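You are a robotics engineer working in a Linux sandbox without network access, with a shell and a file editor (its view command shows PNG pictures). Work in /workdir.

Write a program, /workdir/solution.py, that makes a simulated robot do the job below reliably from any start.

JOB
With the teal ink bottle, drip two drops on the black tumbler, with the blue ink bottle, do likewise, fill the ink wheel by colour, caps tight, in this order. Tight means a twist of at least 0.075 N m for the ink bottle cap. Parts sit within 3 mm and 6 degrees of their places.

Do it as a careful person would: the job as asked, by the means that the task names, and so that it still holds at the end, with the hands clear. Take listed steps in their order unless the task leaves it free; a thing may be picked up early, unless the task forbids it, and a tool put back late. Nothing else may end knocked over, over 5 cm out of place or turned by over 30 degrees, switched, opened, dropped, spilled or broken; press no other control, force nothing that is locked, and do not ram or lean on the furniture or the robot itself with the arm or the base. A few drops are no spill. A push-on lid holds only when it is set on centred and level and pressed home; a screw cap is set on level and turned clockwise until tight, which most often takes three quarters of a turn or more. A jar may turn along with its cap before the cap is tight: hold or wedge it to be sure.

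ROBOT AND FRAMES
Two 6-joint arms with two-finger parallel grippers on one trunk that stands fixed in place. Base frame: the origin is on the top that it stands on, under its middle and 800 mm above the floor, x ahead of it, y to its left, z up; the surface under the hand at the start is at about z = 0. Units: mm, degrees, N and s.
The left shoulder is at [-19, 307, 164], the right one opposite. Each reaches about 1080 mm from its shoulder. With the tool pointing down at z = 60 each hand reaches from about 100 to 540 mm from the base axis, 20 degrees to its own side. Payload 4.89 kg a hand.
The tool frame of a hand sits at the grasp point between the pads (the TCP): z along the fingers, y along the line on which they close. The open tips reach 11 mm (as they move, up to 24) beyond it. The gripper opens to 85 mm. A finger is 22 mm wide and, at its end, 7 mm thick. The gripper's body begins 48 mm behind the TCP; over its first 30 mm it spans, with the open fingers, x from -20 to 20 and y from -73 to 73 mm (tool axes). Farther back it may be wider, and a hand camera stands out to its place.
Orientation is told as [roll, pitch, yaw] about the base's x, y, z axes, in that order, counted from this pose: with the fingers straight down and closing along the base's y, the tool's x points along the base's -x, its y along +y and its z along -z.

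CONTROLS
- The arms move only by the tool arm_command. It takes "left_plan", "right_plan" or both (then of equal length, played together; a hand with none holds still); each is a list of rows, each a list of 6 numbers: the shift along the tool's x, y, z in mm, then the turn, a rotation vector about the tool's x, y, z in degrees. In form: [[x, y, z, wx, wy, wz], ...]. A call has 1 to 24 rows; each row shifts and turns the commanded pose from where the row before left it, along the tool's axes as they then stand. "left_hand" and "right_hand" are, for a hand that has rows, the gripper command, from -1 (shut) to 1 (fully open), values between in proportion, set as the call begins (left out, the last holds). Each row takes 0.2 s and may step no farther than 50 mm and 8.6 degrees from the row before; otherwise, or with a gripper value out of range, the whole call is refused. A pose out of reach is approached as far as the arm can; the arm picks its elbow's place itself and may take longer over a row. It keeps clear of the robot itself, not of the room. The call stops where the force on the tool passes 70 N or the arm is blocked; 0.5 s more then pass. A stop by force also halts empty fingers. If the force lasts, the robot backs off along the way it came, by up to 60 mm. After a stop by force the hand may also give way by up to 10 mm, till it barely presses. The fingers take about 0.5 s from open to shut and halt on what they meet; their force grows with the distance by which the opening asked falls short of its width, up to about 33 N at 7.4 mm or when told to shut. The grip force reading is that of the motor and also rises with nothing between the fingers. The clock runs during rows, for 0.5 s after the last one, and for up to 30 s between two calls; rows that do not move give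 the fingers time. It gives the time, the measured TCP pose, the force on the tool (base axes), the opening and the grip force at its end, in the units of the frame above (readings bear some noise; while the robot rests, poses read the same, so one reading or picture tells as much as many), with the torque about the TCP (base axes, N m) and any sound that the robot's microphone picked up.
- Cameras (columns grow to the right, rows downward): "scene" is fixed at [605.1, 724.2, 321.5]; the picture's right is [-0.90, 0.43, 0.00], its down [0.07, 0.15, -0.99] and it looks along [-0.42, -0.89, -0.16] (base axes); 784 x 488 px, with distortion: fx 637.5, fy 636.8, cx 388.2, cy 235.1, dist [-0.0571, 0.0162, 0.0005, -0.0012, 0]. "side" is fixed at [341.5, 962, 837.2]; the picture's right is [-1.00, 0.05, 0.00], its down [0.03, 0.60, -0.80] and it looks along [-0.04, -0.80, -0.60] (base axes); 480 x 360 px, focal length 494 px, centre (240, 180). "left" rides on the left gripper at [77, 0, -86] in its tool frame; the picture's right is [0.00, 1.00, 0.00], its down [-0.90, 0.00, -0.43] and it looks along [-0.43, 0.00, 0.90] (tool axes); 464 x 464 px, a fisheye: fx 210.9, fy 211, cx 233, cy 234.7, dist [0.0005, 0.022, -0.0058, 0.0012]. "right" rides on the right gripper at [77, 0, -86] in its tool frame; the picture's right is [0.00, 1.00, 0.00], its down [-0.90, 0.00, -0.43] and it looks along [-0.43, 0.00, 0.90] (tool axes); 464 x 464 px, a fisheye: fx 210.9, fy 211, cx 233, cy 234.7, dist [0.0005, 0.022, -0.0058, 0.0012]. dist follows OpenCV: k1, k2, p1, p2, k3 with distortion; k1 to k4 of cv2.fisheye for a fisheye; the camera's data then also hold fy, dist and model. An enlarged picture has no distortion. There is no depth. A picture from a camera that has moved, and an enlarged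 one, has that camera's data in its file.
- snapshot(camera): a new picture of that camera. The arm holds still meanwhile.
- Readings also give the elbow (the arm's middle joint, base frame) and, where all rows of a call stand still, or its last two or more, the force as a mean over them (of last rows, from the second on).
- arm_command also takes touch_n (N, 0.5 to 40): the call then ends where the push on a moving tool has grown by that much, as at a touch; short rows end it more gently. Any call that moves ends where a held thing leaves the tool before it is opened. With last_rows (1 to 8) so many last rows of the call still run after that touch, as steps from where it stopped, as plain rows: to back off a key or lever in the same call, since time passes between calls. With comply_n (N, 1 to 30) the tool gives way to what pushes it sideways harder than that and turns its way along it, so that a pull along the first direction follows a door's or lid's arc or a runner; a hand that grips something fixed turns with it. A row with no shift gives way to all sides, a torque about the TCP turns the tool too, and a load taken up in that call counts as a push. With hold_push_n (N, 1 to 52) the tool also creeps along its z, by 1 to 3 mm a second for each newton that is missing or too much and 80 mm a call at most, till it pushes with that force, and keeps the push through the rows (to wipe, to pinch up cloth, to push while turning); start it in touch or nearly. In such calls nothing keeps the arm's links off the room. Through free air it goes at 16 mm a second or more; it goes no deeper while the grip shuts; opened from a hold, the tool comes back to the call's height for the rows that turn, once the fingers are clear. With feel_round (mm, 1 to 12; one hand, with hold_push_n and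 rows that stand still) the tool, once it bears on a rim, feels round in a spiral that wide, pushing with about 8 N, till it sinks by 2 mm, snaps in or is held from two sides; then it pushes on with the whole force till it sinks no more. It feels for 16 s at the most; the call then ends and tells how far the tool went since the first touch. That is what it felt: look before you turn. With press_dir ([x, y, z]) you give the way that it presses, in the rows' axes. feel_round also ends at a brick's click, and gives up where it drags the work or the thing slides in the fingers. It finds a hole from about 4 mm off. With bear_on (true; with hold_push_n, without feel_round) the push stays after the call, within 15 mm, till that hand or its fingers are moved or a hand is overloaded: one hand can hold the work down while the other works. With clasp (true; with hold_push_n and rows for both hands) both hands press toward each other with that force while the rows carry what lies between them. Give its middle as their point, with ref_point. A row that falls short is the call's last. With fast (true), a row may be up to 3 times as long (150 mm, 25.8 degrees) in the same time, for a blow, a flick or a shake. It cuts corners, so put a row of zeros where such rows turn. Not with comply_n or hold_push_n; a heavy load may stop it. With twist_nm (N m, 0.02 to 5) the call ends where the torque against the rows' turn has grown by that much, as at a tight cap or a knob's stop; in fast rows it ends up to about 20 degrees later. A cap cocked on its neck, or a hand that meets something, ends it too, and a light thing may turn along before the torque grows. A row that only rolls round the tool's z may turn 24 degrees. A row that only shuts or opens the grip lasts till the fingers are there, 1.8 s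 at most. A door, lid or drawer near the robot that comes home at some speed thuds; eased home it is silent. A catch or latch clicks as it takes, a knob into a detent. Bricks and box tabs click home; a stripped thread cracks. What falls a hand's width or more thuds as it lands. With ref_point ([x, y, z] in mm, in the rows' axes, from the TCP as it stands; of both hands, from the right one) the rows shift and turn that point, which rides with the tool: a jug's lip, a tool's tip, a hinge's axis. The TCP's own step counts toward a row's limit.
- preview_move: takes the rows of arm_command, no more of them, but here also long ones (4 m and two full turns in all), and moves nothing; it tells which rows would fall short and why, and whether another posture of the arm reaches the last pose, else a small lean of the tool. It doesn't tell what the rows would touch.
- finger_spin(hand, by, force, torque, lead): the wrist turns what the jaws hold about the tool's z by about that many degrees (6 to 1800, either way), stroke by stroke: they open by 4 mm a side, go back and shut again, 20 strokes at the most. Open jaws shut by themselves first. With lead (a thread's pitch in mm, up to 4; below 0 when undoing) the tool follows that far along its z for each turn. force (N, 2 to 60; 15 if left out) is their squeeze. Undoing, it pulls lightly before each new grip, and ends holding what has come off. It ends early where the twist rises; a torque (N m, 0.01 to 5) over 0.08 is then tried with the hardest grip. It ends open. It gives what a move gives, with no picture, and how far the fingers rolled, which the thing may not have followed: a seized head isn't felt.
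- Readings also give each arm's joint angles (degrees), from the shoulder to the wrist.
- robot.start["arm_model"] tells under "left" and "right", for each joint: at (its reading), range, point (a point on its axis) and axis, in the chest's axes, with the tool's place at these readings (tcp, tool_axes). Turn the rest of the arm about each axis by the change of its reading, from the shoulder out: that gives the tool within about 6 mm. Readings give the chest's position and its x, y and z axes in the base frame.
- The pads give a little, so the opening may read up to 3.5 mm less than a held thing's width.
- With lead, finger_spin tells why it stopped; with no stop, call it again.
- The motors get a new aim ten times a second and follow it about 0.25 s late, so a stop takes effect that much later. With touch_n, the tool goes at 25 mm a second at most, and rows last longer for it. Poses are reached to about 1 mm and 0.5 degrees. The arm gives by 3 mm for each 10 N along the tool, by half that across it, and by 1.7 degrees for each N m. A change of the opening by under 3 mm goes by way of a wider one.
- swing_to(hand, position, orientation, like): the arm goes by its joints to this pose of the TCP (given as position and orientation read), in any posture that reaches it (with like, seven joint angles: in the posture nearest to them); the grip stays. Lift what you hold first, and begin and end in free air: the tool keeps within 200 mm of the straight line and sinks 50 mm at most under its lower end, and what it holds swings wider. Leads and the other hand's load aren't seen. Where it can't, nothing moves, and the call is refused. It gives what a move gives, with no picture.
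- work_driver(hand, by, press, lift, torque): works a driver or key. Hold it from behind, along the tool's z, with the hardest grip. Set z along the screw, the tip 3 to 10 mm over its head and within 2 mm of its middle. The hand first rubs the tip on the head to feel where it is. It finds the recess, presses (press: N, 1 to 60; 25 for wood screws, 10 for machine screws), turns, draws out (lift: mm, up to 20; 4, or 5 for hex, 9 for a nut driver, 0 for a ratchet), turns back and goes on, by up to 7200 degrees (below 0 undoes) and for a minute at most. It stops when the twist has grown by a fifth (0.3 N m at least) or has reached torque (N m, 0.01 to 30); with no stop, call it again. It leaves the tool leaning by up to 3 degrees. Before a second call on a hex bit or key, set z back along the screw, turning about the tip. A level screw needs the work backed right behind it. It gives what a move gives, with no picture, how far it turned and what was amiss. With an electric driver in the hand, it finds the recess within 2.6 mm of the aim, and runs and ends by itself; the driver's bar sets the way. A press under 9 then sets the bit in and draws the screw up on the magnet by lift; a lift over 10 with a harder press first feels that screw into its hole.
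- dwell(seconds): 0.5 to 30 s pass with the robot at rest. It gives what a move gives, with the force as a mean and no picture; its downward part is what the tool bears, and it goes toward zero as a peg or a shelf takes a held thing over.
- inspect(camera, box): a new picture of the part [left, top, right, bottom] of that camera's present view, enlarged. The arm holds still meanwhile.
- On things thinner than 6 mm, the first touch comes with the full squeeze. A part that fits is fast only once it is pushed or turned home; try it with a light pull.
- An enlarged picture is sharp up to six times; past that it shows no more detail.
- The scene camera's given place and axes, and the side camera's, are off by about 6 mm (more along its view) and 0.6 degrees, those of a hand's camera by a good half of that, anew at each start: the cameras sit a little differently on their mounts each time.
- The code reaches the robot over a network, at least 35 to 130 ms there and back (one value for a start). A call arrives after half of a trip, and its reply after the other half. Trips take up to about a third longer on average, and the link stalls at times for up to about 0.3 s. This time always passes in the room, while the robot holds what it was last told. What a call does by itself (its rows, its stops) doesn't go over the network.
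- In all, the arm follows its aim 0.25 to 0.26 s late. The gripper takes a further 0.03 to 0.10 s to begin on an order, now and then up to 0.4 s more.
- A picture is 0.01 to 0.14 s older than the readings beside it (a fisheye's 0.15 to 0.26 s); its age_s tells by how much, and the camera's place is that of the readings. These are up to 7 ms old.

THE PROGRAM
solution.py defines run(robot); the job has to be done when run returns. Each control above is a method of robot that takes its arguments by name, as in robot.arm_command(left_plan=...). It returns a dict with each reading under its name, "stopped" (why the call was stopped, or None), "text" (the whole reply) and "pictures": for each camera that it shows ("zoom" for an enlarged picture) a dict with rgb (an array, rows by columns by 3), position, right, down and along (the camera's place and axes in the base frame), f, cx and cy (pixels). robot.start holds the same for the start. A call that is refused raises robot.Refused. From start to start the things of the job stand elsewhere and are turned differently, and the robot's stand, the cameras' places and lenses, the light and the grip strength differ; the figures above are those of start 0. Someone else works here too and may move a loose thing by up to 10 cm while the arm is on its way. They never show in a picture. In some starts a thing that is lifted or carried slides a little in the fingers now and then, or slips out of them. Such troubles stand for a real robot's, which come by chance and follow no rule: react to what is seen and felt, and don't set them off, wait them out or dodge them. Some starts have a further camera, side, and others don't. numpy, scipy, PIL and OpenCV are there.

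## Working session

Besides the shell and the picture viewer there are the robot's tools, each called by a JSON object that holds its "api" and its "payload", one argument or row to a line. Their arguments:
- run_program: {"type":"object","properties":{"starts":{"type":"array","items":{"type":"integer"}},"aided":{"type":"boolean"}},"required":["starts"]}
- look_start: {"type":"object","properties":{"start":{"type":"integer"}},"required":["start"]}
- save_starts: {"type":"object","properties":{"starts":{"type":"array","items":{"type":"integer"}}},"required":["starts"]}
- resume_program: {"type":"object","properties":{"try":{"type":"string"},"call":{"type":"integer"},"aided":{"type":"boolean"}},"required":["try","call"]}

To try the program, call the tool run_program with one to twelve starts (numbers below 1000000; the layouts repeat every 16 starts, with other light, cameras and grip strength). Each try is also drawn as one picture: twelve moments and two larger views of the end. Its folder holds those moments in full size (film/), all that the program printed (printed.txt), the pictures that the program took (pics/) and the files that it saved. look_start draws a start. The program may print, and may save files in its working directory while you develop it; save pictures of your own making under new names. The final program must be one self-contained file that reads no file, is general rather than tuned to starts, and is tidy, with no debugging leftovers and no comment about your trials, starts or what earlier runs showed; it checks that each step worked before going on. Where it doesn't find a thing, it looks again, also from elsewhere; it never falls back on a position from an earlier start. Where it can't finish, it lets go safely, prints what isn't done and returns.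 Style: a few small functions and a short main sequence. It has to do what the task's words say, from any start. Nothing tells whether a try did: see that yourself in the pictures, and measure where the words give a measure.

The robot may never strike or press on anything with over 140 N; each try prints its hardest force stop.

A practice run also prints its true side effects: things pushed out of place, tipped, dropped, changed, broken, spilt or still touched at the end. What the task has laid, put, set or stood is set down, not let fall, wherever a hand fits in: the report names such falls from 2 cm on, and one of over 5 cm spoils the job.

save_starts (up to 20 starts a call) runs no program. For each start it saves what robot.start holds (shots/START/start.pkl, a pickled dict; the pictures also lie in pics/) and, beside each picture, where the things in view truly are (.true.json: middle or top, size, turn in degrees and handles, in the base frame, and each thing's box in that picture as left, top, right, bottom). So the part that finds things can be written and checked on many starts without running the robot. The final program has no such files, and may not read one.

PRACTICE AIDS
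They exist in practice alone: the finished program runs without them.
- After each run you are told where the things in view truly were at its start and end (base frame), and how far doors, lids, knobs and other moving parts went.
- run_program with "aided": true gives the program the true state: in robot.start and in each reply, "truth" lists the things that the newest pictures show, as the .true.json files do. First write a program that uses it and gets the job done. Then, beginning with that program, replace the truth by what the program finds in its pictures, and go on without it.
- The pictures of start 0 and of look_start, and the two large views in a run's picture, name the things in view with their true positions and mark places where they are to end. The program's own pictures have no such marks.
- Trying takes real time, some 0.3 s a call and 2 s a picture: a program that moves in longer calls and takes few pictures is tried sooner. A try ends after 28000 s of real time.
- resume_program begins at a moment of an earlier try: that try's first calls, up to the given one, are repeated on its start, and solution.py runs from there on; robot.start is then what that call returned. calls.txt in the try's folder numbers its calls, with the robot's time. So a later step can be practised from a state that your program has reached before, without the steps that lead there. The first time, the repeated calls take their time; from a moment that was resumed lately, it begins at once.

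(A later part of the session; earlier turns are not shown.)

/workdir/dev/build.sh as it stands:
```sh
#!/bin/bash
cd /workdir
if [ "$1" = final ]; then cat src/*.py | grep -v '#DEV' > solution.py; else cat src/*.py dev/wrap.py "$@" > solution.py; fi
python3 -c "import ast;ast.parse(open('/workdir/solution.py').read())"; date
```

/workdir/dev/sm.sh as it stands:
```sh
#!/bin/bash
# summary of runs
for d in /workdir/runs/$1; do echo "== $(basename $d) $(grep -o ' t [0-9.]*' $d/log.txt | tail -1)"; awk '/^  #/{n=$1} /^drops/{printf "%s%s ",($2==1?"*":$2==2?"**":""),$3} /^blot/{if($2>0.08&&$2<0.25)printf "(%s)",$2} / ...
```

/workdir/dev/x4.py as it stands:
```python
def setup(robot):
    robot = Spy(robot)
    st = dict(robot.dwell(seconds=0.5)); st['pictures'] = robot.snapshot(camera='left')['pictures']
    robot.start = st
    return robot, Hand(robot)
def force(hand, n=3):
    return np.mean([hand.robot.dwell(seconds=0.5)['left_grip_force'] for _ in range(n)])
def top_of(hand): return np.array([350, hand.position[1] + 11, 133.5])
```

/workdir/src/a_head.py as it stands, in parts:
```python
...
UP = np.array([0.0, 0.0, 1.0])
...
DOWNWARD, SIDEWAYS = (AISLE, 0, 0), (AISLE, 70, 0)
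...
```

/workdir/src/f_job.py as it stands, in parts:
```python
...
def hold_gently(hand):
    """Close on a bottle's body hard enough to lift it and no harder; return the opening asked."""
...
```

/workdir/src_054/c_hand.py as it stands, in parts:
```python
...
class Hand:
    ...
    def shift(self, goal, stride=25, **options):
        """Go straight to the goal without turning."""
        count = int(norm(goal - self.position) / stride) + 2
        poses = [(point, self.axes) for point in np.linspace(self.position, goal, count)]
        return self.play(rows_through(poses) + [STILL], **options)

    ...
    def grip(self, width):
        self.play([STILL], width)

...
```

View /workdir/view/a.png

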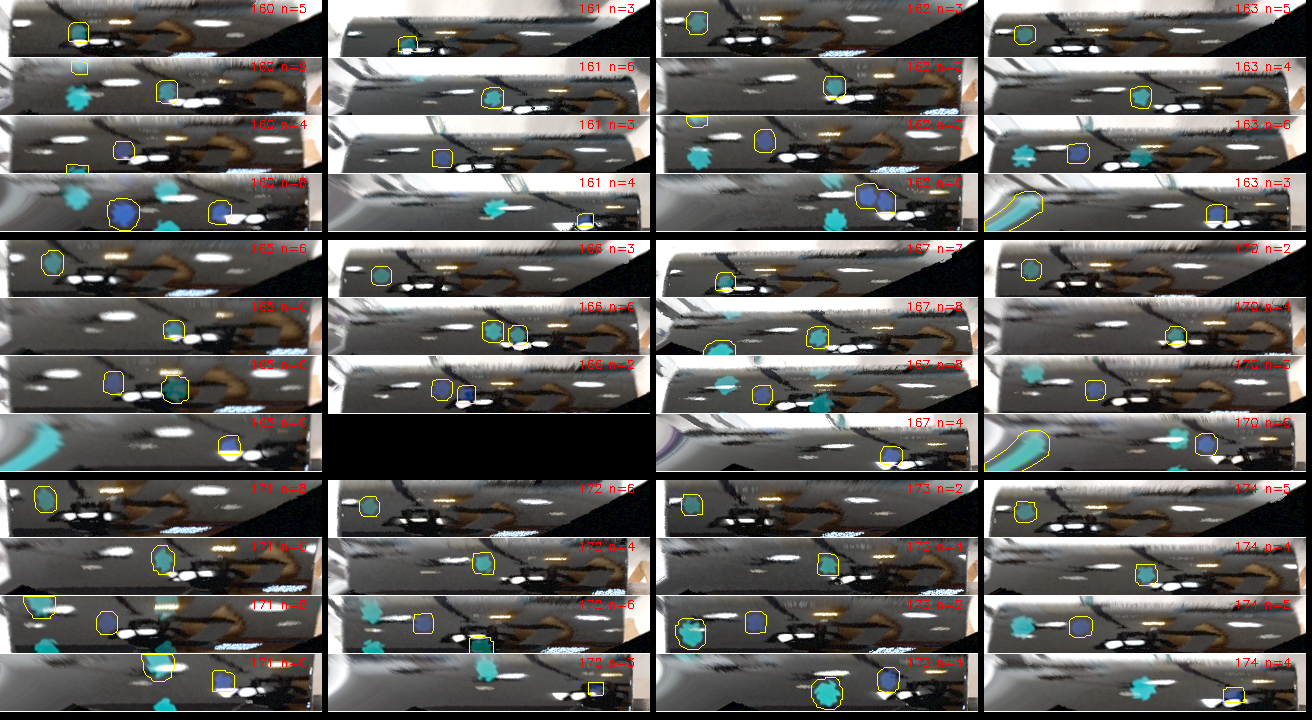

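```bash
cd /workdir && dev/sm.sh '04[1-9]_*' | cut -c1-260 | grep -v '^   #'; dev/sm.sh '05[015]_*' | cut -c1-300; for f in dev/x5.py dev/x7.py dev/x8.py; do echo "-- $f"; cat $f; done
```

```text
== 041_start65  t 666.4
te:11 bl:-0 wh:-0 re:-0 or:0 ye:12 pu:0 pi:0 gr:-0 CAPt:16 CAPt:10 CAPb:16 CAPb:10 Tre:0 Tor:0 Tye:0 Tgr:0 Tte:1 Tbl:0 Tpu:0 Tpi:0 Twh:0 
== 041_start68  t 748.3

te:0 bl:-0 wh:-0 re:0 or:-0 pu:0 ye:11 gr:-0 pi:-0 CAPt:10 CAPb:10 Tre:0 Tor:0 Tye:0 Tgr:0 Tte:0 Tbl:0 Tpu:0 Tpi:0 Twh:0 
== 041_start71  t 712.4
te:11 bl:0 wh:-0 re:-0 ye:0 gr:-0 pu:-0 or:0 pi:-0 CAPt:17 CAPt:16 CAPt:10 CAPb:10 Tre:0 Tor:0 Tye:0 Tgr:0 Tte:0 Tbl:0 Tpu:0 Tpi:0 Twh:0 
== 041_start74  t 676.9
te:0 bl:0 wh:-0 re:0 ye:0 pu:0 or:0 gr:0 pi:0 CAPt:16 CAPt:16 CAPt:16 CAPt:10 CAPb:10 Tre:0 Tor:0 Tye:0 Tgr:0 Tte:1 Tbl:0 Tpu:0 Tpi:0 Twh:0 
== 041_start77  t 669.2
wh:-0 te:-0 bl:-0 re:0 or:0 ye:0 gr:-0 pu:0 pi:-0 CAPt:10 CAPb:10 Tre:0 Tor:0 Tye:0 Tgr:0 Tte:0 Tbl:0 Tpu:0 Tpi:0 Twh:0 
== 041_start79  t 764.3
te:14 
te:3 bl:0 wh:-0 re:2 or:-0 pu:12 ye:0 gr:-0 pi:1 CAPt:17 CAPt:11 CAPb:16 CAPb:16 CAPb:16 CAPb:16 CAPb:16 CAPb:16 CAPb:10 Tre:0 Tor:0 Tye:0 Tgr:0 Tte:1 Tbl:0 Tpu:0 Tpi:0 Twh:0 
== 041_start83  t 765.8

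te:0 bl:0 wh:-0 re:-0 ye:-0 pu:-0 or:-0 gr:-0 pi:0 CAPt:10 CAPt:10 CAPb:10 Tre:0 Tor:0 Tye:0 Tgr:0 Tte:1 Tbl:0 Tpu:0 Tpi:0 Twh:0 
== 041_start92  t 726.1
te:0 bl:-0 re:-0 wh:-0 or:-0 gr:-0 pu:-0 ye:-0 pi:-0 CAPt:3 CAPb:10 Tre:-0 Tor:0 Tye:0 Tgr:0 Tte:0 Tbl:0 Tpu:0 Tpi:0 Twh:0 
== 042_start79  t 240.0

== 043_start83  t 321.1

== 044_start83  t 225.0

== 045_start83  t 267.1

== 046_start65  t 184.3

== 047_start61  t 196.4

== 048_start65  t 165.5

== 049_start61  t 305.0
3.3 *8.3 7.6 8.1 7.9 *11.8 4.2 7.3 7.4 7.3 6.8 *11.8 12.1 (0.11)12.3 12.2 *16.7 
== 049_start65  t 283.9
3.2 7.4 6.4 6.9 7.3 *11.4 (0.09)11.2 *16.1 4.7 6.0 5.2 *11.3 11.4 11.2 11.8 *15.9 
== 049_start71  t 297.5
4.2 6.6 7.3 6.6 6.4 *11.3 11.6 *15.2 3.2 6.5 6.0 6.5 7.3 *11.1 10.8 *15.4 
== 049_start76  t 296.4
5.3 7.8 8.1 *12.2 12.2 11.1 11.4 **19.6 5.0 *10.9 11.3 11.5 10.9 *16.0 
== 049_start83  t 294.6
5.6 *11.0 11.2 11.6 11.5 *16.7 5.5 7.4 8.0 *11.5 12.6 11.8 (0.1)12.0 *17.1 
== 049_start92  t 375.2
2.7 3.0 2.8 5.1 5.1 5.9 5.9 *8.2 8.0 9.8 9.5 9.9 9.7 11.8 11.4 11.2 12.0 *15.9 3.1 2.9 2.8 5.0 5.5 5.5 5.5 *7.5 7.9 9.4 10.0 9.3 9.3 11.8 11.6 11.8 11.3 11.3 11.2 *15.8 
== 050_start76  t 132.7

== 051_start76  t 1032.7

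== 055_start107  t 646.7
4.6 4.7 5.0 8.5 8.5 8.5 *12.0 *15.1 4.1 5.6 6.2 *9.3 8.9 8.1 12.4 12.1 12.3 *15.6 te:-0 bl:-0 wh:-0 re:-0 or:-0 pi:-0 pu:1 ye:-0 gr:0 CAPt:10 CAPb:10 Tre:0 Tor:0 Tye:0 Tgr:0 Tte:0 Tbl:0 Tpu:0 Tpi:0 Twh:0 
== 055_start109  t 791.6
3.2 3.0 2.9 5.7 6.4 6.0 *7.9 10.5 10.4 9.7 12.3 12.2 12.0 12.0 12.5 12.6 *16.2 3.6 3.9 3.2 5.5 5.6 6.2 *7.7 10.2 10.4 10.5 12.1 12.5 12.4 12.2 *16.6 te:-0 bl:-0 wh:-0 re:0 or:-0 ye:-0 gr:-0 pu:-1 
   #329 something is in the way of the fingers
pi:-0 CAPt:16 CAPt:16 CAPt:10 CAPb:10 Tre:0 Tor:0 Tye:0 Tgr:0 Tte:0 Tbl:0 Tpu:0 Tpi:0 Twh:0 
-- dev/x5.py
def run(robot):
    robot, hand = setup(robot)
    hand.angles = np.array(SIDEWAYS, float)
    opening = HOLD
    hand.grip(opening); print('hold', hand.width, hand.squeeze)
    hand.rise()
    goal = np.array([332., 45, 232])
    hand.travel(goal + 30 * UP, (0, 70, 0)); hand.move((goal, (0, 70, 168)), stride=20)
    robot.snapshot(camera='left')
    last = force(hand, 2)
    for k in range(1, 5):
        hand.move((goal + [0, 42 * k - 55, 0], (0, 70, 168)))
        while opening > 17:
            opening -= 0.25
            hand.play([[*map(float, np.array([0, s, 0]) @ hand.axes), 0, 0, 0] for s in (17, 17, -17, -17)], width=opening)
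            if hand.squeeze > last + 1.3: break
        else: break
        time.sleep(0.3); robot.snapshot(camera='left')
        g = force(hand, 2)
        print('open %.2f F %.1f -> %.1f' % (opening, last, g)); last = g
HOLD = 24.5
-- dev/x7.py
def run(robot):
    robot, hand = setup(robot)
    hand.angles = np.array(SIDEWAYS, float)
    low = hand.position
    for cycle in range(60):
      try:
        opening = hold_gently(hand); seq = ['%.1f' % hand.squeeze]; last = hand.squeeze
        hand.shift(low + 4 * UP)
        sign = 1
        for _ in range(12):
            opening -= 0.4
            if cycle % 2: hand.shift(low + [0, 42 * (sign > 0), 4], stride=42 / 2.5, width=opening); sign = -sign
            else: hand.grip(opening)
            if hand.squeeze > last + 1.5: seq.append('%.1f@%.1f' % (hand.squeeze, hand.width - opening))
            last = hand.squeeze
            if last > 17.5: break
        print('GS'[1 - cycle % 2], *seq, file=open('seq.txt', 'a'))
        hand.shift(low + 4 * UP); hand.shift(low); hand.grip(34)
      except Trouble as t:
        print(cycle, str(t)[:50]); hand.shift(low); hand.grip(34)
-- dev/x8.py
def run(robot):
    robot, hand = setup(robot)
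    print(hand.position, hand.reading['left_orientation'], hand.width, hand.squeeze)
    o = robot.inspect(camera='left', box=[170, 230, 300, 360])
    for t in o['truth']:
        if abs(t['middle'][0] - 471) < 12 and abs(t['middle'][1] + 221) < 12: print(t)
    o = robot.inspect(camera='scene', box=[160, 190, 270, 330])
```

```bash
cd /workdir && for d in runs/043* runs/044* runs/045* runs/046* runs/047* runs/048* runs/050* runs/051* runs/055_start107; do echo "== $d"; head -c 1500 $d/printed.txt; done
```

```text
== runs/043_start83
open 25.6 F 4.7 -> 7.8 (8.3) blot 0.58 a60  later 0.03 a0
open 24.6 F 7.9 -> 12.2 (12.2) blot 0.04 a0  later 0.03 a0
open 24.0 F 12.4 -> 16.6 (17.0) blot 0.64 a52  later 0.02 a0
open 22.8 F 16.8 -> 21.3 (20.8) blot 0.61 a50  later 0.02 a0
open 22.2 F 21.1 -> 25.8 (25.6) blot 0.51 a68  later 0.04 a0
open 20.0 F 25.8 -> 34.3 (34.5) blot 0.65 a50  later 0.08 a0
open 19.4 F 34.3 -> 42.9 (43.0) blot 0.65 a72  later 0.02 a0
== runs/044_start83
14.7
40.5
== runs/045_start83
open 25.50 F 4.8 -> 8.9
open 24.50 F 8.9 -> 12.2
open 24.00 F 12.2 -> 16.6
open 23.00 F 16.6 -> 20.9
open 22.00 F 20.9 -> 25.7
open 20.50 F 25.7 -> 34.2
== runs/046_start65
open 25.50 F 3.3 -> 7.8
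open 24.50 F 7.8 -> 11.3
open 23.50 F 11.3 -> 15.9
open 22.50 F 15.9 -> 20.8
open 21.50 F 20.8 -> 24.4
open 20.00 F 24.4 -> 33.0
== runs/047_start61
open 25.50 F 3.5 -> 7.1
open 24.50 F 7.1 -> 12.1
open 23.50 F 12.1 -> 16.5
open 22.00 F 16.5 -> 21.5
open 21.00 F 21.5 -> 25.8
== runs/048_start65
hold 27.5 10.1
open 24.00 F 9.6 -> 12.3
open 23.50 F 12.3 -> 15.7
open 22.50 F 15.7 -> 20.1
open 21.50 F 20.1 -> 24.8
== runs/050_start76
Traceback (most recent call last):
  File "solution.py", line 1103, in run
    hand.shift(low + 20 * UP)
    ~~~~~~~~~~^^^^^^^^^^^^^^^
  File "solution.py", line 548, in shift
    return self.play(rows_through(poses) + [STILL], **options)
           ~~~~~~~~~^^^^^^^^^^^^^^^^^^^^^^^^^^^^^^^^^^^^^^^^^^
  File "solution.py", line 505, in play
    raise Trouble(stop)
<run_path>.Trouble: stopped in row 2 (left hand): the held thing left the tool; the commanded pose is now the measured one
== runs/051_start76
0 stopped in row 2 (left hand): the held thing left 
== runs/055_start107
Done.
```

```bash
cd /workdir && cat runs/051_start76/seq.txt; sed -n '/^tumbler/,$p' runs/049_start76/log.txt | grep -v '^guess\|^colour' | awk '/^drops/{c++} c<9' | tail -52 | cut -c1-170
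```

```text
G 3.8 7.9@2.7 11.3@3.5 15.7@3.9 20.3@5.1
S 3.0 5.3@1.6 10.7@2.0 15.5@3.2 20.8@4.0
G 2.9 7.6@2.1 11.2@3.3 15.9@3.7 20.2@4.5
S 3.2 7.1@2.3 15.1@3.5 19.8@4.7
G 3.1 8.3@1.9 11.7@3.1 17.0@3.5 20.2@4.3
S 4.7 7.2@2.1 15.4@3.3 20.0@4.5
G 3.4 7.0@1.8 11.3@3.0 15.7@3.4 20.5@4.2
S 4.4 7.9@1.9 11.9@3.1 16.1@3.5 20.2@4.3
G 3.6 7.4@2.1 11.4@3.3 16.2@3.7 20.3@4.9
S 4.4 8.6@2.3 15.0@3.5 20.6@4.3
G 3.9 9.1@2.2 15.5@3.4 20.4@4.2
S 5.1 7.6@2.3 15.5@3.5 20.2@4.3
G 5.5 11.1@2.5 16.3@3.7 20.3@4.5
S 3.8 8.2@2.2 15.2@3.4 20.4@4.2
G 4.3 9.3@2.0 15.0@3.2 20.1@4.0
S 3.7 8.5@1.9 15.6@3.1 20.4@3.9
G 5.2 10.7@2.6 15.8@3.8 20.4@4.6
S 3.4 7.6@2.1 15.4@3.3 20.2@4.5
G 5.0 10.5@2.2 15.9@3.8 20.1@4.2
S 4.1 8.6@1.9 15.4@3.1 20.5@3.9
G 4.2 8.7@2.1 15.1@3.3 20.2@4.1
S 4.1 7.6@1.8 15.0@3.0 20.0@4.2
G 4.9 7.3@1.8 15.9@3.0 20.2@4.2
S 5.2 7.1@2.0 15.8@3.2 20.1@4.4
G 5.3 7.6@2.0 15.5@3.2 20.3@4.4
S 5.4 7.7@2.0 15.0@3.2 20.1@4.4
G 4.5 8.1@1.9 15.8@3.1 19.7@3.9
S 5.1 8.5@2.2 15.3@3.4 20.2@4.2
G 4.2 8.8@2.0 15.6@3.2 19.9@4.0
S 3.3 10.6@1.9 12.2@3.1 20.1@3.9
G 5.1 7.8@2.0 15.2@3.2 20.3@4.4
S 4.0 11.1@2.1 19.8@4.1
G 4.4 11.2@2.2 12.0@3.4 19.9@4.2
S 5.4 7.1@2.2 11.5@2.6 15.9@3.4 20.7@4.6
G 5.3 7.3@2.8 11.6@3.2 16.2@4.0 20.0@5.2
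S 4.6 10.7@2.3 15.7@3.5 20.7@4.3
G 5.0 7.5@2.6 11.9@3.0 15.9@3.8 20.6@5.0
S 4.5 11.2@2.4 16.3@3.6 20.1@4.4
G 4.8 11.0@2.5 15.3@3.7 20.5@4.5
S 5.1 7.2@2.4 11.8@2.8 15.9@3.6 20.6@4.8
G 5.3 7.7@2.1 12.0@2.5 16.1@3.3 20.4@4.5
S 5.5 7.4@2.6 11.8@3.0 16.2@3.8 20.6@5.0
G 4.1 11.0@2.6 16.4@3.8 20.2@4.6
S 4.7 10.5@2.7 15.6@3.9 20.5@4.7
G 4.3 10.9@2.4 16.5@3.6 20.1@4.4
S 4.8 10.9@2.7 16.1@3.9 20.6@4.7
G 4.3 11.0@2.5 15.9@3.7 19.8@4.5
S 4.9 11.0@2.5 15.9@3.7 20.5@4.5
G 4.7 10.9@2.2 16.5@3.4 20.2@4.2
S 4.0 11.1@2.4 16.1@3.6 20.6@4.4
G 4.9 11.2@2.4 16.2@3.6 20.2@4.4
S 4.8 10.9@2.5 15.7@3.7 20.6@4.5
G 4.2 7.6@2.1 12.2@2.9 16.1@3.7 20.5@4.5
S 5.3 11.5@2.3 16.2@3.5 20.4@3.9
G 5.2 9.0@1.6 11.4@2.4 15.8@3.2 20.5@4.0
S 4.2 11.1@1.6 16.0@2.8 20.5@4.0
G 5.1 8.5@1.9 11.3@2.7 15.9@3.5 20.6@4.3
S 4.8 8.0@1.9 12.0@2.7 15.8@3.5 20.5@4.3
G 4.8 8.4@1.8 11.7@2.6 15.6@3.4 20.6@4.2
  #103 snapshot
blot 0.08 ....................................................................
drops 0 11.4
  #104 arm_c plan=3 t 165.4 [331.1 118.8 229.9] [ -29.1  -66.8 -150.1] F [ 0.1 -0.3 -0.3] M 0.01 w 27.6 g 12.2 q7 -162.2  
  #105 arm_c plan=4 hand=23.6 t 166.8 [333.3 159.7 231.4] [ -29.2  -66.8 -150.1] F [ 0.  -0.2 -0.8] M 0.01 w 27.6 g 19.6 q7 -163.7  
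  #106 snapshot
blot 0.51 ....#############....############...................................
drops 2 19.6
  #107 arm_c plan=24 t 172.5 [332.1 158.4 262.6] [ 0.5 70.2 -1.4] F [ 0.5 -0.4 -1. ] M 0.04 w 27.6 g 20.0 q7 4.6  
  #108 arm_c plan=1 t 173.3 [332.4 158.5 262.1] [ 0.1 70.2 -1.7] F [-0.5  0.3 -1. ] M -0.02 w 27.6 g 19.1 q7 4.4  
  #109 arm_c plan=13 t 176.6 [127.2  15.3  49.9] [ -0.3  69.9 -20.3] F [ 0.6  0.6 -1.2] M 0.01 w 27.6 g 20.1 q7 9.4  
  #110 arm_c plan=2 t 177.5 [129.7  11.5  55.2] [ -0.2  70.  -20.3] F [-0.1  0.9  0.1] M 0.01 w 27.6 g 19.6 q7 9.4  
  #111 arm_c plan=2 t 178.5 [128.4  12.4  55.2] [ -0.3  69.9 -20.3] F [-0.9 -0.6 -0.3] M 0.03 w 27.6 g 19.5 q7 9.4  
  #112 arm_c plan=8 touch_n=3 t 180.6 [128.8  12.   31.8] [ -0.2  69.9 -20.3] F [0.1 0.  1.7] M 0.02 w 27.6 g 19.5 q7 9.4 STOP stopped in row 8 (left hand): the force on 
  #113 arm_c plan=1 hand=43.6 t 181.5 [128.8  12.   31.8] [ -0.2  69.9 -20.3] F [-0.2  0.2  0.1] M -0.03 w 42.9 g 0.1 q7 9.4  
  #114 arm_c plan=6 t 183.3 [129.4  12.  135.4] [ -0.2  69.9 -20.3] F [-0.2  0.2  0.7] M -0.03 w 42.9 g 0.1 q7 9.4  
  #115 arm_c plan=18 hand=35.0 t 187.5 [ 204.5 -254.2  137.7] [ -0.2   0.2 -20. ] F [-0.6 -0.9  0. ] M -0.04 w 35.3 g 0.0 q7 46.6  
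  #116 inspect
locate open blue 0.51 [ 205.71 -253.24    0.  ] [ 204.94 -253.34    0.  ] [0. 0. 1.]
  #117 arm_c plan=2 t 188.8 [ 206.9 -253.6  114.1] [ -0.2   0.2 -20. ] F [-0.1 -0.3 -0.1] M -0.02 w 35.3 g 0.1 q7 46.4  
  #118 arm_c plan=2 t 189.8 [ 204.3 -253.   112.9] [ -0.2   0.1 -20. ] F [-0.6  0.   0. ] M 0.0 w 35.3 g 0.1 q7 46.6  
  #119 arm_c plan=8 touch_n=5 t 191.9 [ 205.1 -251.9   76.7] [ -0.2   0.2 -20. ] F [-0.2 -0.1  0.9] M 0.02 w 35.3 g 0.0 q7 46.5  
  #120 arm_c plan=1 hand=0.0 t 192.9 [ 205.1 -252.    77.2] [ -0.2   0.2 -20. ] F [-0.2 -0.3  1.7] M -0.01 w 14.9 g 41.6 q7 46.5  
  #121 arm_c plan=6 t 194.7 [ 203.9 -251.2  189.5] [ -0.2   0.2 -20. ] F [-0.3 -0.1  0.7] M -0.01 w 14.9 g 42.0 q7 46.5  
  #122 arm_c plan=12 t 197.7 [179.    0.4 103.2] [  0.2  -0.1 -20. ] F [ 0.7 -0.8 -1.1] M 0.02 w 14.9 g 41.7 q7 36.4  
  #123 arm_c plan=2 t 198.6 [179.8  -2.4  97.8] [  0.3  -0.1 -20. ] F [ 0.2  0.3 -0.3] M 0.0 w 14.9 g 42.1 q7 36.5  
  #124 arm_c plan=2 t 199.6 [179.3  -0.4  98.9] [  0.3  -0.1 -20. ] F [-0.2 -0.8 -0.2] M -0.01 w 14.9 g 41.7 q7 36.4  
  #125 arm_c plan=7 touch_n=3 t 201.4 [180.   -0.5  76.9] [  0.3   0.  -20. ] F [ 0.2 -0.1  1.9] M -0.04 w 14.9 g 41.4 q7 36.4 STOP stopped in row 6 (left hand): the forc
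  #126 arm_c plan=1 hand=30.9 t 202.4 [180.   -0.4  76.8] [  0.3   0.  -20. ] F [-0.8  0.3 -0.6] M 0.02 w 31.3 g 0.0 q7 36.4  
  #127 arm_c plan=4 t 203.8 [179.3  -2.1 134.2] [  0.3   0.  -20. ] F [-0.6 -0.1  0.3] M 0.02 w 31.3 g 0.1 q7 36.6  
  #128 arm_c plan=3 hand=46.0 t 204.9 [180.2  -0.8 135.2] [ -0.1  -0.3 -20. ] F [0.5 0.3 0. ] M 0.03 w 46.4 g 0.1 q7 36.3  
  #129 inspect
locate open blue 0.54 [180.07  -1.02   0.  ] [179.78  -0.35   0.  ] [0. 0. 1.]
  #130 arm_c plan=12 t 208.3 [185.2  -2.4 125.2] [ -0.3  70.2 -20.1] F [ 0.5  0.9 -0.1] M 0.04 w 46.4 g 0.1 q7 8.1  
  #131 arm_c plan=2 t 209.2 [184.2  -2.6 113.6] [ -0.3  70.2 -20.2] F [ 0.1  0.1 -0.5] M -0.01 w 46.4 g 0.0 q7 8.2  
  #132 arm_c plan=18 touch_n=5 t 213.4 [183.8  -2.1  32. ] [ -0.3  70.2 -20.2] F [-0.7 -0.3  0.3] M 0.03 w 46.4 g 0.1 q7 8.2  
  #133 arm_c plan=1 hand=26.0 t 214.4 [183.8  -2.1  31.9] [ -0.3  70.2 -20.2] F [-0.2 -0.1 -0.2] M 0.03 w 27.8 g 16.4 q7 8.2  
  #134 arm_c plan=1 hand=34.0 t 215.3 [183.8  -2.1  31.9] [ -0.3  70.2 -20.2] F [0.7 0.6 0.3] M -0.02 w 33.4 g 0.1 q7 8.2  
  #135 arm_c plan=1 hand=26.3 t 216.3 [183.8  -2.1  31.9] [ -0.3  70.2 -20.2] F [ 0.   0.  -0.3] M 0.01 w 27.5 g 1.9 q7 8.2  
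  #136 arm_c plan=1 hand=25.9 t 217.1 [183.8  -2.1  31.9] [ -0.3  70.2 -20.2] F [ 0.   0.6 -0.3] M -0.02 w 27.5 g 2.3 q7 8.2  
  #137 arm_c plan=1 hand=25.5 t 218.0 [183.8  -2.1  31.9] [ -0.3  70.2 -20.2] F [ 0.1 -0.8  0.2] M 0.0 w 27.5 g 10.4 q7 8.2  
  #138 arm_c plan=1 hand=34.0 t 218.8 [183.8  -2.1  31.8] [ -0.3  70.2 -20.2] F [-0.4 -0.1  0.3] M 0.03 w 33.5 g 0.1 q7 8.2  
  #139 arm_c plan=1 hand=25.8 t 219.8 [183.7  -2.2  32.6] [ -0.3  70.2 -20.2] F [-0.7 -1.   1.9] M -0.05 w 27.5 g 5.5 q7 8.2  
  #140 arm_c plan=8 t 221.9 [183.3  -1.8 188.9] [ -0.3  70.1 -20.2] F [ 0.3  0.2 -0.5] M 0.01 w 27.5 g 6.1 q7 8.2  
  #141 arm_c plan=7 t 223.9 [336.6 119.3 263.7] [ 0.6 70.2 -1. ] F [ 0.   0.4 -0.9] M 0.02 w 27.5 g 4.9 q7 6.0  
  #142 arm_c plan=24 t 229.3 [332.1 117.7 229. ] [ -29.5  -66.7 -150. ] F [ 0.4 -0.2 -0.5] M -0.01 w 27.5 g 5.3 q7 -162.0  
  #143 arm_c plan=3 t 230.4 [332.2 117.7 229. ] [ -29.8  -66.6 -149.7] F [-0.2  0.3  0. ] M -0.02 w 27.5 g 5.6 q7 -161.9  
  #144 snapshot
  #145 arm_c plan=3 t 232.0 [330.3  75.5 228.5] [ -29.8  -66.6 -149.7] F [-0.4 -0.3  0.7] M 0.03 w 27.5 g 5.2 q7 -160.4  
  #146 arm_c plan=4 hand=25.5 t 233.3 [334.  118.7 230.2] [ -29.7  -66.6 -149.7] F [ 0.2 -0.2 -0.5] M -0.03 w 27.5 g 5.0 q7 -162.0  
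  #147 snapshot
blot 0.05 ....................................................................
```

```bash
cd /workdir && cat > dev/t55.py <<'EOF'
import re,sys
for path in sys.argv[1:]:
  cyc=[];cur=[]
  for l in open(path+'/log.txt'):
    m=re.search(r'hand=([\d.]+).* t ([\d.]+) .* w ([\d.]+) g ([-\d.]+)',l)
    if not m: continue
    o,t,w,g=map(float,m.groups())
    if o>30 or o<16:
        if len(cur)>4: cyc.append(cur)
        cur=[]
    elif 26<w<30: cur.append((o,w,g))
  print(path)
  for c in cyc:
    s='';lg=-9;lw=0
    for o,w,g in c:
        if g>lg+1.3 or w!=lw: s+=' %.1f:%.0f%s'%(o,g,'' if w==lw else '(w%.1f)'%w)
        lg=g;lw=w
    print(s)
EOF
python3 dev/t55.py runs/051_start76 runs/049_* runs/055_*
```

```text
runs/051_start76
 26.0:4(w27.9) 25.2:8 24.4:11 24.0:16 22.8:20
 26.0:3(w27.2) 25.6:5 25.2:11 24.0:16 23.2:21
 26.0:3(w27.7) 25.6:8 24.4:11 24.0:16 23.2:20
 26.0:3(w27.9) 25.6:7 24.4:15 23.2:20
 26.0:3(w27.5) 25.6:8 24.4:12 24.0:17 23.2:20
 26.0:5(w27.7) 25.6:7 24.4:15 23.2:20
 26.0:3(w27.4) 25.6:7 24.4:11 24.0:16 23.2:20
 26.0:4(w27.5) 25.6:8 24.4:12 24.0:16 23.2:20
 26.0:4(w27.7) 25.6:7 25.2:8(w27.1) 24.4:11(w27.7) 24.0:16 22.8:20
 26.3:4(w27.8) 25.5:9 24.3:15 23.5:21
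 26.3:4(w27.7) 25.5:9 24.3:16 23.5:20
 25.9:5(w27.8) 25.5:8 24.3:16 23.5:20
 26.0:6(w27.7) 25.2:11 24.0:16 23.2:20
 26.3:4(w27.7) 25.5:8 24.3:15 23.5:20
 26.3:4(w27.5) 25.5:9 24.3:15 23.5:20
 26.3:4(w27.4) 25.5:8 24.3:16 23.5:20
 26.0:5(w27.8) 25.2:11 24.4:12 24.0:16 23.2:20
 26.0:3(w27.7) 25.6:8 24.4:15 23.2:20
 25.8:5(w27.6) 25.4:10 23.8:16 23.4:20
 26.3:4(w27.4) 25.5:9 24.3:15 23.5:20
 26.3:4(w27.6) 25.5:9 24.3:15 23.5:20
 26.0:4(w27.4) 25.6:8 24.4:15 23.2:20
 26.0:5(w27.4) 25.6:7 24.4:16 23.2:20
 26.0:5(w27.6) 25.6:7 24.4:16 23.2:20
 26.0:5(w27.6) 25.6:8 24.4:16 23.2:20
 26.0:5(w27.6) 25.6:8 24.4:15 23.2:20
 26.3:4(w27.4) 25.5:8 24.3:16 23.5:20
 25.9:5(w27.7) 25.5:8 24.3:15 23.5:20
 26.3:4(w27.5) 25.5:9 24.3:16 23.5:20
 26.3:3(w27.4) 25.5:11 24.3:12 23.5:20
 26.0:5(w27.6) 25.6:8 24.4:15 23.2:20
 26.3:4(w27.6) 25.5:11 23.5:20
 26.3:4(w27.7) 25.5:11 24.3:12 23.5:20
 26.0:5(w27.8) 25.6:7 25.2:12 24.4:16 23.2:21
 26.0:5(w28.4) 25.6:7 25.2:12 24.4:16 23.2:20
 26.3:5(w27.8) 25.5:11 24.3:16 23.5:21
 26.0:5(w28.2) 25.6:8 25.2:12 24.4:16 23.2:21
 26.3:4(w27.9) 25.5:11 24.3:16 23.5:20
 26.3:5(w28.0) 25.5:11 24.3:15 23.5:20
 26.0:5(w28.0) 25.6:7 25.2:12 24.4:16 23.2:21
 26.0:5(w27.7) 25.6:8 25.2:12 24.4:16 23.2:20
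 26.0:6(w28.2) 25.6:7 25.2:12 24.4:16 23.2:21
 26.3:4(w28.1) 25.5:11 24.3:16 23.5:20
 26.3:5(w28.2) 25.5:10 24.3:16 23.5:20
 26.3:4(w27.9) 25.5:11 24.3:16 23.5:20
 26.3:5(w28.2) 25.5:11 24.3:16 23.5:21
 26.3:4(w28.0) 25.5:11 24.3:16 23.5:20
 26.3:5(w28.0) 25.5:11 24.3:16 23.5:20
 26.3:5(w27.7) 25.5:11 24.3:16 23.5:20
 26.3:4(w27.9) 25.5:11 24.3:16 23.5:21
 26.3:5(w27.9) 25.5:11 24.3:16 23.5:20
 26.3:5(w28.0) 25.5:11 24.3:16 23.5:21
 26.6:4(w28.3) 26.2:8 25.4:12 24.6:16 23.8:20
 26.0:5(w27.9) 25.6:12 24.4:16 24.0:20
 26.6:5(w27.8) 26.2:9 25.4:11 24.6:16 23.8:20
 26.9:4(w27.7) 26.1:11 24.9:16 23.7:20
 26.6:5(w28.1) 26.2:8 25.4:11 24.6:16 23.8:21
 26.6:5(w28.1) 26.2:8 25.4:12 24.6:16 23.8:20
 26.6:5(w28.0) 26.2:8 25.4:12 24.6:16 23.8:21
runs/049_start61
 26.0:3(w27.5) 25.4:8 24.2:12
 26.0:4(w28.0) 25.4:7 24.2:12 23.0:17
runs/049_start65
 26.0:3(w27.4) 25.4:7 24.2:11 23.6:16
 26.0:5(w28.1) 24.8:11 23.6:16
runs/049_start71
 26.3:4(w27.9) 25.7:7 24.5:11 23.9:15
 26.3:3(w27.6) 25.7:6 24.5:11 23.9:15
runs/049_start76
 26.0:4(w27.6) 25.4:8 24.8:12 23.6:20
 25.8:6(w27.5) 25.2:11 24.0:16
runs/049_start83
 26.3:2(w27.5) 25.5:5 24.9:11 23.7:17
 26.0:5(w28.2) 25.4:7 24.8:12 23.9:12(w27.3) 23.6:17
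runs/049_start92
 26.0:3(w28.1) 24.8:5 23.6:8 23.0:10 21.8:12 20.6:16
 26.0:4(w27.6) 24.8:5 23.6:8 23.0:9 21.8:12 20.0:16
runs/055_start107
 26.0:5(w28.0) 24.4:8 23.2:12 22.8:15
 26.0:4(w27.6) 25.2:6 24.4:9 23.2:12 22.0:16
runs/055_start109
 26.0:3(w27.4) 24.4:6 23.2:8 22.8:10 21.6:12 19.2:16
 26.0:3(w27.8) 24.4:6 23.2:8 22.8:10 21.6:12 20.0:17
```

```bash
cd /workdir && cat > dev/x10.py <<'EOF'
def run(robot):
    robot, hand = setup(robot)
    hand.angles = np.array(SIDEWAYS, float)
    low = hand.position
    for cycle in range(18):
      try:
        opening = hold_gently(hand); seq = ['%.2f:%.1f' % (opening, hand.squeeze)]; last = [hand.squeeze]
        hand.shift(low + 4 * UP)
        step = (0.05, 0.1, 0.15)[cycle % 3]
        while opening > 21:
            opening -= step
            hand.grip(opening)
            if hand.squeeze > np.mean(last) + 1.3: seq.append('%.2f:%.1f' % (opening, hand.squeeze)); last = []
            last.append(hand.squeeze)
            if hand.squeeze > 22: break
        print(step, *seq)
        hand.shift(low); hand.grip(34)
      except Trouble as t:
        print(cycle, str(t)[:50]); hand.shift(low); hand.grip(34)
    print(hand.reading['text'])
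EOF
dev/build.sh dev/x4.py dev/x10.py; sed -n '130,134p' runs/049_start76/calls.txt | cut -c1-120
```

```text
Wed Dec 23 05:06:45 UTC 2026
130 208.3 s arm_command
131 209.2 s arm_command
132 213.4 s arm_command
133 214.4 s arm_command
134 215.3 s arm_command
```

{"api": "resume_program", "payload": {
  "try": "049_start76",
  "call": 132
}}

```text
start 76: the program ran to its end; ended at 899 s after 814 calls; force stops 0; side effects: none; picture: runs/058_start76/film.png
truly, at the start (base frame, mm): teal ink bottle middle [215.0, -200.0, 43.0], turned -72.0 degrees; black tumbler middle [350.0, 135.0, 96.0], turned 0.0 degrees; blue ink bottle middle [206.0, -254.0, 43.0], turned -70.0 degrees; red ink bottle middle [297.0, -142.0, 43.0], turned -142.0 degrees; orange ink bottle middle [274.0, -198.0, 43.0], turned -85.0 degrees; yellow ink bottle middle [345.0, -324.0, 43.0], turned -14.0 degrees; green ink bottle middle [290.0, -264.0, 43.0], turned -96.0 degrees; purple ink bottle middle [207.0, -316.0, 43.0], turned -89.0 degrees; pink ink bottle middle [238.0, -409.0, 13.0], turned -93.0 degrees; white ink bottle middle [232.0, -142.0, 43.0], turned -84.0 degrees; ink bottle cap middle [167.0, -173.0, 17.0], turned -91.0 degrees; ink bottle cap middle [157.0, -229.0, 17.0], turned -90.0 degrees; white tumbler middle [675.0, -439.0, 285.0], turned -90.0 degrees; pink foam arm middle [675.0, -435.0, 175.0], turned -90.0 degrees; lid middle [535.0, -180.0, 83.0], turned -65.0 degrees; alcohol spray bottle trigger middle [649.0, -550.0, 180.0], turned to -0.0 degrees (shut 0.0, open 20.0)
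truly, at the end (base frame, mm): teal ink bottle middle [127.0, 13.0, 43.0], turned -162.0 degrees; black tumbler middle [350.0, 134.0, 96.0], turned 180.0 degrees; blue ink bottle middle [177.0, 0.0, 43.0], turned -67.0 degrees; red ink bottle middle [297.0, -142.0, 43.0], turned -142.0 degrees; orange ink bottle middle [274.0, -198.0, 43.0], turned -85.0 degrees; yellow ink bottle middle [345.0, -324.0, 43.0], turned -14.0 degrees; green ink bottle middle [290.0, -264.0, 43.0], turned -96.0 degrees; purple ink bottle middle [207.0, -316.0, 43.0], turned -89.0 degrees; pink ink bottle middle [238.0, -409.0, 13.0], turned -93.0 degrees; white ink bottle middle [232.0, -142.0, 43.0], turned -84.0 degrees; ink bottle cap middle [167.0, -173.0, 17.0], turned -91.0 degrees; ink bottle cap middle [157.0, -229.0, 17.0], turned -90.0 degrees; ink bottle cap middle [232.0, -142.0, 73.0], turned -84.0 degrees; ink bottle cap middle [297.0, -142.0, 73.0], turned -142.0 degrees; parchment sheet middle [365.0, 89.0, 1.0], its own corners [[202.0, 272.0, 0.0], [224.0, -112.0, 5.0], [529.0, -94.0, 5.0], [506.0, 290.0, 0.0]], 100% lying open; ink bottle cap middle [274.0, -198.0, 73.0], turned -85.0 degrees
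truly, parts that move: alcohol spray bottle trigger turns from 0 (shut) to 20 (open) degrees: -0 at the start, -0 to -0 on the way, -0 at the end; drive socket turns from 0 (shut) to 360 (open) degrees: 359.5 at the start, 359.5 to 2731.7 on the way, 2731.7 at the end; dial turns from 0 (shut) to 355 (open) degrees: 0 at the start, 0 to 0 on the way, 0 at the end
0.05 25.90:3.1 25.85:7.9 25.00:11.3 24.15:15.5 23.20:20.1 22.35:24.8
0.1 26.00:4.3 25.60:7.3 24.70:11.1 23.80:15.8 23.40:20.2 22.40:24.2
0.15 26.00:5.1 25.10:10.6 24.20:15.9 23.30:20.6 22.40:24.8
0.05 26.00:2.9 25.95:5.0 25.60:7.3 24.75:11.6 23.80:15.9 23.40:20.1 22.55:24.1
0.1 26.00:4.8 25.20:11.0 23.90:12.6 23.80:16.0 23.40:20.4 22.40:24.8
0.15 26.30:3.6 25.85:6.9 24.95:11.6 24.05:15.9 23.00:20.4 22.55:24.6
0.05 26.30:4.6 25.45:10.7 24.15:15.8 23.20:20.3 22.35:24.9
0.1 26.30:4.9 25.40:10.2 24.10:15.9 23.20:19.8 22.30:24.3
0.15 26.30:4.6 25.40:7.3 24.95:11.3 24.05:15.8 23.00:19.8 22.55:24.6
0.05 26.00:5.3 25.20:11.1 24.35:16.0 23.40:20.8 22.55:24.6
0.1 26.00:5.0 25.60:9.1 24.70:12.0 23.80:16.2 23.40:19.7 22.40:24.2
0.15 26.00:3.5 25.55:6.5 25.40:7.9 25.10:11.8 24.20:15.9 23.30:20.7 22.40:24.5
12 stopped in row 2 (left hand): the held thing left 
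0.1 26.00:4.4 25.60:7.8 24.70:12.3 23.80:15.3 23.40:20.1 22.40:24.8
0.15 26.30:3.9 25.85:7.2 24.95:11.3 24.05:16.3 23.45:19.9 22.55:24.8
0.05 26.00:4.7 25.60:7.4 24.75:11.7 23.80:16.0 23.40:20.6 22.55:25.1
0.1 26.00:5.5 25.60:7.4 24.70:11.7 23.80:16.3 23.40:20.7 22.40:24.5
0.15 26.30:4.2 25.85:6.6 24.95:12.1 24.05:15.4 23.00:20.9 22.55:24.4
time_s: 899.3
left_position: [183.7, -1.9, 31.6]
left_orientation: [-0.5, 70.4, -20.0]
left_force: [-0.1, 0.3, 0.0]
left_mean force: [0.1, -0.16, 0.51]
left_moment: [0.0, 0.01, -0.03]
left_width: 34.6
left_grip_force: 0.1
left_joint angles: [42.9, 40.7, 0.0, 95.0, 66.9, 68.0, 8.1]
left_elbow: [259.8, 225.0, 487.8]
right_position: [-74.3, -383.3, 578.0]
right_orientation: [-0.2, -0.3, 59.7]
right_force: [-1.1, 0.3, 0.5]
right_mean force: [0.03, -0.28, -0.18]
right_moment: [0.01, 0.01, -0.02]
right_width: 85.1
right_grip_force: 0.0
right_joint angles: [58.0, -45.4, 0.0, 69.7, 24.6, 90.1, -1.7]
right_elbow: [-107.5, -673.3, 462.9]
left joints allow a turn about the tool's z of: [180.0, -160.0]
chest position: [0.3, 0.1, 164.0]
chest axes: [[1.0, 0.0, 0.0], [0.0, 1.0, 0.0], [0.0, 0.0, 1.0]]
```

```bash
cd /workdir && cat > dev/x11.py <<'EOF'
def run(robot):
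    robot, hand = setup(robot)
    hand.angles = np.array(SIDEWAYS, float)
    for rep in range(3):
      seq = []
      for x in np.arange(25.7, 22.0, -0.1):
        try:
            opening = hold_gently(hand)
            if rep == 2 and x < 24.7: hand.grip(x + 0.8)
            hand.grip(x)
            seq.append('%.1f:%.0f%s' % (x, hand.squeeze, '' if abs(opening - 26) < 0.01 else '(%.1f)' % (opening - 26)))
        except Trouble as t:
            seq.append('T')
        hand.grip(34)
      print(*seq)
EOF
dev/build.sh dev/x4.py dev/x11.py
```

```text
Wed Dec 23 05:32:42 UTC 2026
```

{"api": "resume_program", "payload": {
  "try": "049_start76",
  "call": 132
}}

```text
start 76: the program ran to its end; ended at 800 s after 572 calls; force stops 0; side effects: none; picture: runs/059_start76/film.png
truly, at the start (base frame, mm): teal ink bottle middle [215.0, -200.0, 43.0], turned -72.0 degrees; black tumbler middle [350.0, 135.0, 96.0], turned 0.0 degrees; blue ink bottle middle [206.0, -254.0, 43.0], turned -70.0 degrees; red ink bottle middle [297.0, -142.0, 43.0], turned -142.0 degrees; orange ink bottle middle [274.0, -198.0, 43.0], turned -85.0 degrees; yellow ink bottle middle [345.0, -324.0, 43.0], turned -14.0 degrees; green ink bottle middle [290.0, -264.0, 43.0], turned -96.0 degrees; purple ink bottle middle [207.0, -316.0, 43.0], turned -89.0 degrees; pink ink bottle middle [238.0, -409.0, 13.0], turned -93.0 degrees; white ink bottle middle [232.0, -142.0, 43.0], turned -84.0 degrees; ink bottle cap middle [167.0, -173.0, 17.0], turned -91.0 degrees; ink bottle cap middle [157.0, -229.0, 17.0], turned -90.0 degrees; white tumbler middle [675.0, -439.0, 285.0], turned -90.0 degrees; pink foam arm middle [675.0, -435.0, 175.0], turned -90.0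 degrees; lid middle [535.0, -180.0, 83.0], turned -65.0 degrees; alcohol spray bottle trigger middle [649.0, -550.0, 180.0], turned to -0.0 degrees (shut 0.0, open 20.0)
truly, at the end (base frame, mm): teal ink bottle middle [127.0, 13.0, 43.0], turned -162.0 degrees; black tumbler middle [350.0, 134.0, 96.0], turned -180.0 degrees; blue ink bottle middle [163.0, 5.0, 43.0], turned -70.0 degrees; red ink bottle middle [297.0, -142.0, 43.0], turned -142.0 degrees; orange ink bottle middle [274.0, -198.0, 43.0], turned -85.0 degrees; yellow ink bottle middle [345.0, -324.0, 43.0], turned -14.0 degrees; green ink bottle middle [290.0, -264.0, 43.0], turned -96.0 degrees; purple ink bottle middle [207.0, -316.0, 43.0], turned -89.0 degrees; pink ink bottle middle [238.0, -409.0, 13.0], turned -93.0 degrees; white ink bottle middle [232.0, -142.0, 43.0], turned -84.0 degrees; ink bottle cap middle [167.0, -173.0, 17.0], turned -91.0 degrees; ink bottle cap middle [157.0, -229.0, 17.0], turned -90.0 degrees; ink bottle cap middle [232.0, -142.0, 73.0], turned -84.0 degrees; ink bottle cap middle [297.0, -142.0, 73.0], turned -142.0 degrees; parchment sheet middle [365.0, 89.0, 1.0], its own corners [[202.0, 272.0, 0.0], [224.0, -112.0, 5.0], [529.0, -94.0, 5.0], [506.0, 290.0, 0.0]], 100% lying open; ink bottle cap middle [274.0, -198.0, 73.0], turned -85.0 degrees
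truly, parts that move: alcohol spray bottle trigger turns from 0 (shut) to 20 (open) degrees: -0 at the start, -0 to -0 on the way, -0 at the end
25.7:8(0.3) 25.6:7 25.5:8 25.4:8 25.3:11 25.2:11(0.3) 25.1:10(0.3) 25.0:11 24.9:10(0.3) 24.8:11(0.3) 24.7:10(0.3) 24.6:12(0.3) 24.5:13(0.3) 24.4:14 24.3:14(0.3) 24.2:15 24.1:14 24.0:19 23.9:18(0.3) 23.8:18 23.7:18 23.6:17(0.3) 23.5:18(0.3) 23.4:21(0.3) 23.3:22 23.2:22 23.1:22 23.0:22 22.9:21(0.3) 22.8:22 22.7:25(0.3) 22.6:26(0.3) 22.5:22 22.4:22 22.3:26(0.3) 22.2:24(0.3) 22.1:23
25.7:10(0.3) 25.6:11 25.5:10(0.3) 25.4:10(0.3) 25.3:11 25.2:10(0.3) 25.1:10(0.3) 25.0:10(0.3) 24.9:11 24.8:14(0.3) 24.7:14(0.3) 24.6:15 24.5:15(0.3) 24.4:14(0.3) 24.3:14(0.3) 24.2:18(0.3) 24.1:18(0.3) 24.0:18(0.3) 23.9:18(0.3) 23.8:18(0.3) 23.7:18(0.3) 23.6:22(0.3) 23.5:22(0.3) 23.4:22(0.3) 23.3:22(0.3) 23.2:22(0.3) 23.1:26(0.3) 23.0:25(0.3) 22.9:25(0.3) 22.8:26(0.6) 22.7:22(0.3) 22.6:26(0.6) 22.5:25(0.6) 22.4:24(0.6) 22.3:26(0.6) 22.2:30(0.6) 22.1:33(0.6)
25.7:11(0.6) 25.6:11(0.6) 25.5:11(0.6) 25.4:11(0.6) 25.3:15(0.6) 25.2:14(0.6) 25.1:14(0.6) 25.0:14(0.3) 24.9:14(0.6) 24.8:14(0.3) 24.7:16(0.6) 24.6:16(0.3) 24.5:16(0.3) 24.4:16(0.6) 24.3:14(0.3) 24.2:14(0.3) 24.1:16(0.3) 24.0:19(0.3) 23.9:20(0.3) 23.8:21(0.3) 23.7:20(0.3) 23.6:20(0.3) 23.5:20(0.3) 23.4:21(0.3) 23.3:20(0.3) 23.2:21(0.3) 23.1:24(0.3) 23.0:24(0.3) 22.9:25(0.3) 22.8:25(0.3) 22.7:22(0.3) 22.6:22(0.3) 22.5:22(0.3) 22.4:22(0.3) 22.3:22(0.3) 22.2:22(0.3) 22.1:23(0.3)
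```

```bash
cd /workdir && cat > dev/x12.py <<'EOF'
def run(robot):
    robot, hand = setup(robot)
    hand.angles = np.array(SIDEWAYS, float)
    low = hand.position; out = []
    for cycle in range(56):
      try:
        opening = hold_gently(hand); seq = ['%.1f:%.0f' % (opening, hand.squeeze)]
        hand.shift(low + 4 * UP)
        if cycle % 14 == 13:
            while opening > 21 and hand.squeeze < 18:
                opening -= 0.3
                hand.grip(opening + 0.9); a = hand.squeeze
                hand.grip(opening); seq.append('%.0f/%.0f' % (a, hand.squeeze))
        else:
            for opening in np.arange(25.5, 20, -0.5):
                hand.grip(opening); seq.append('%.0f' % hand.squeeze)
                if hand.squeeze > 18: break
        out.append(' '.join(seq))
        hand.shift(low); hand.grip(34)
      except Trouble as t:
        out.append('T%d' % cycle); hand.shift(low); hand.grip(34)
    print(' | '.join(out))
EOF
dev/build.sh dev/x4.py dev/x12.py
```

```text
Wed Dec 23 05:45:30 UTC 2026
```

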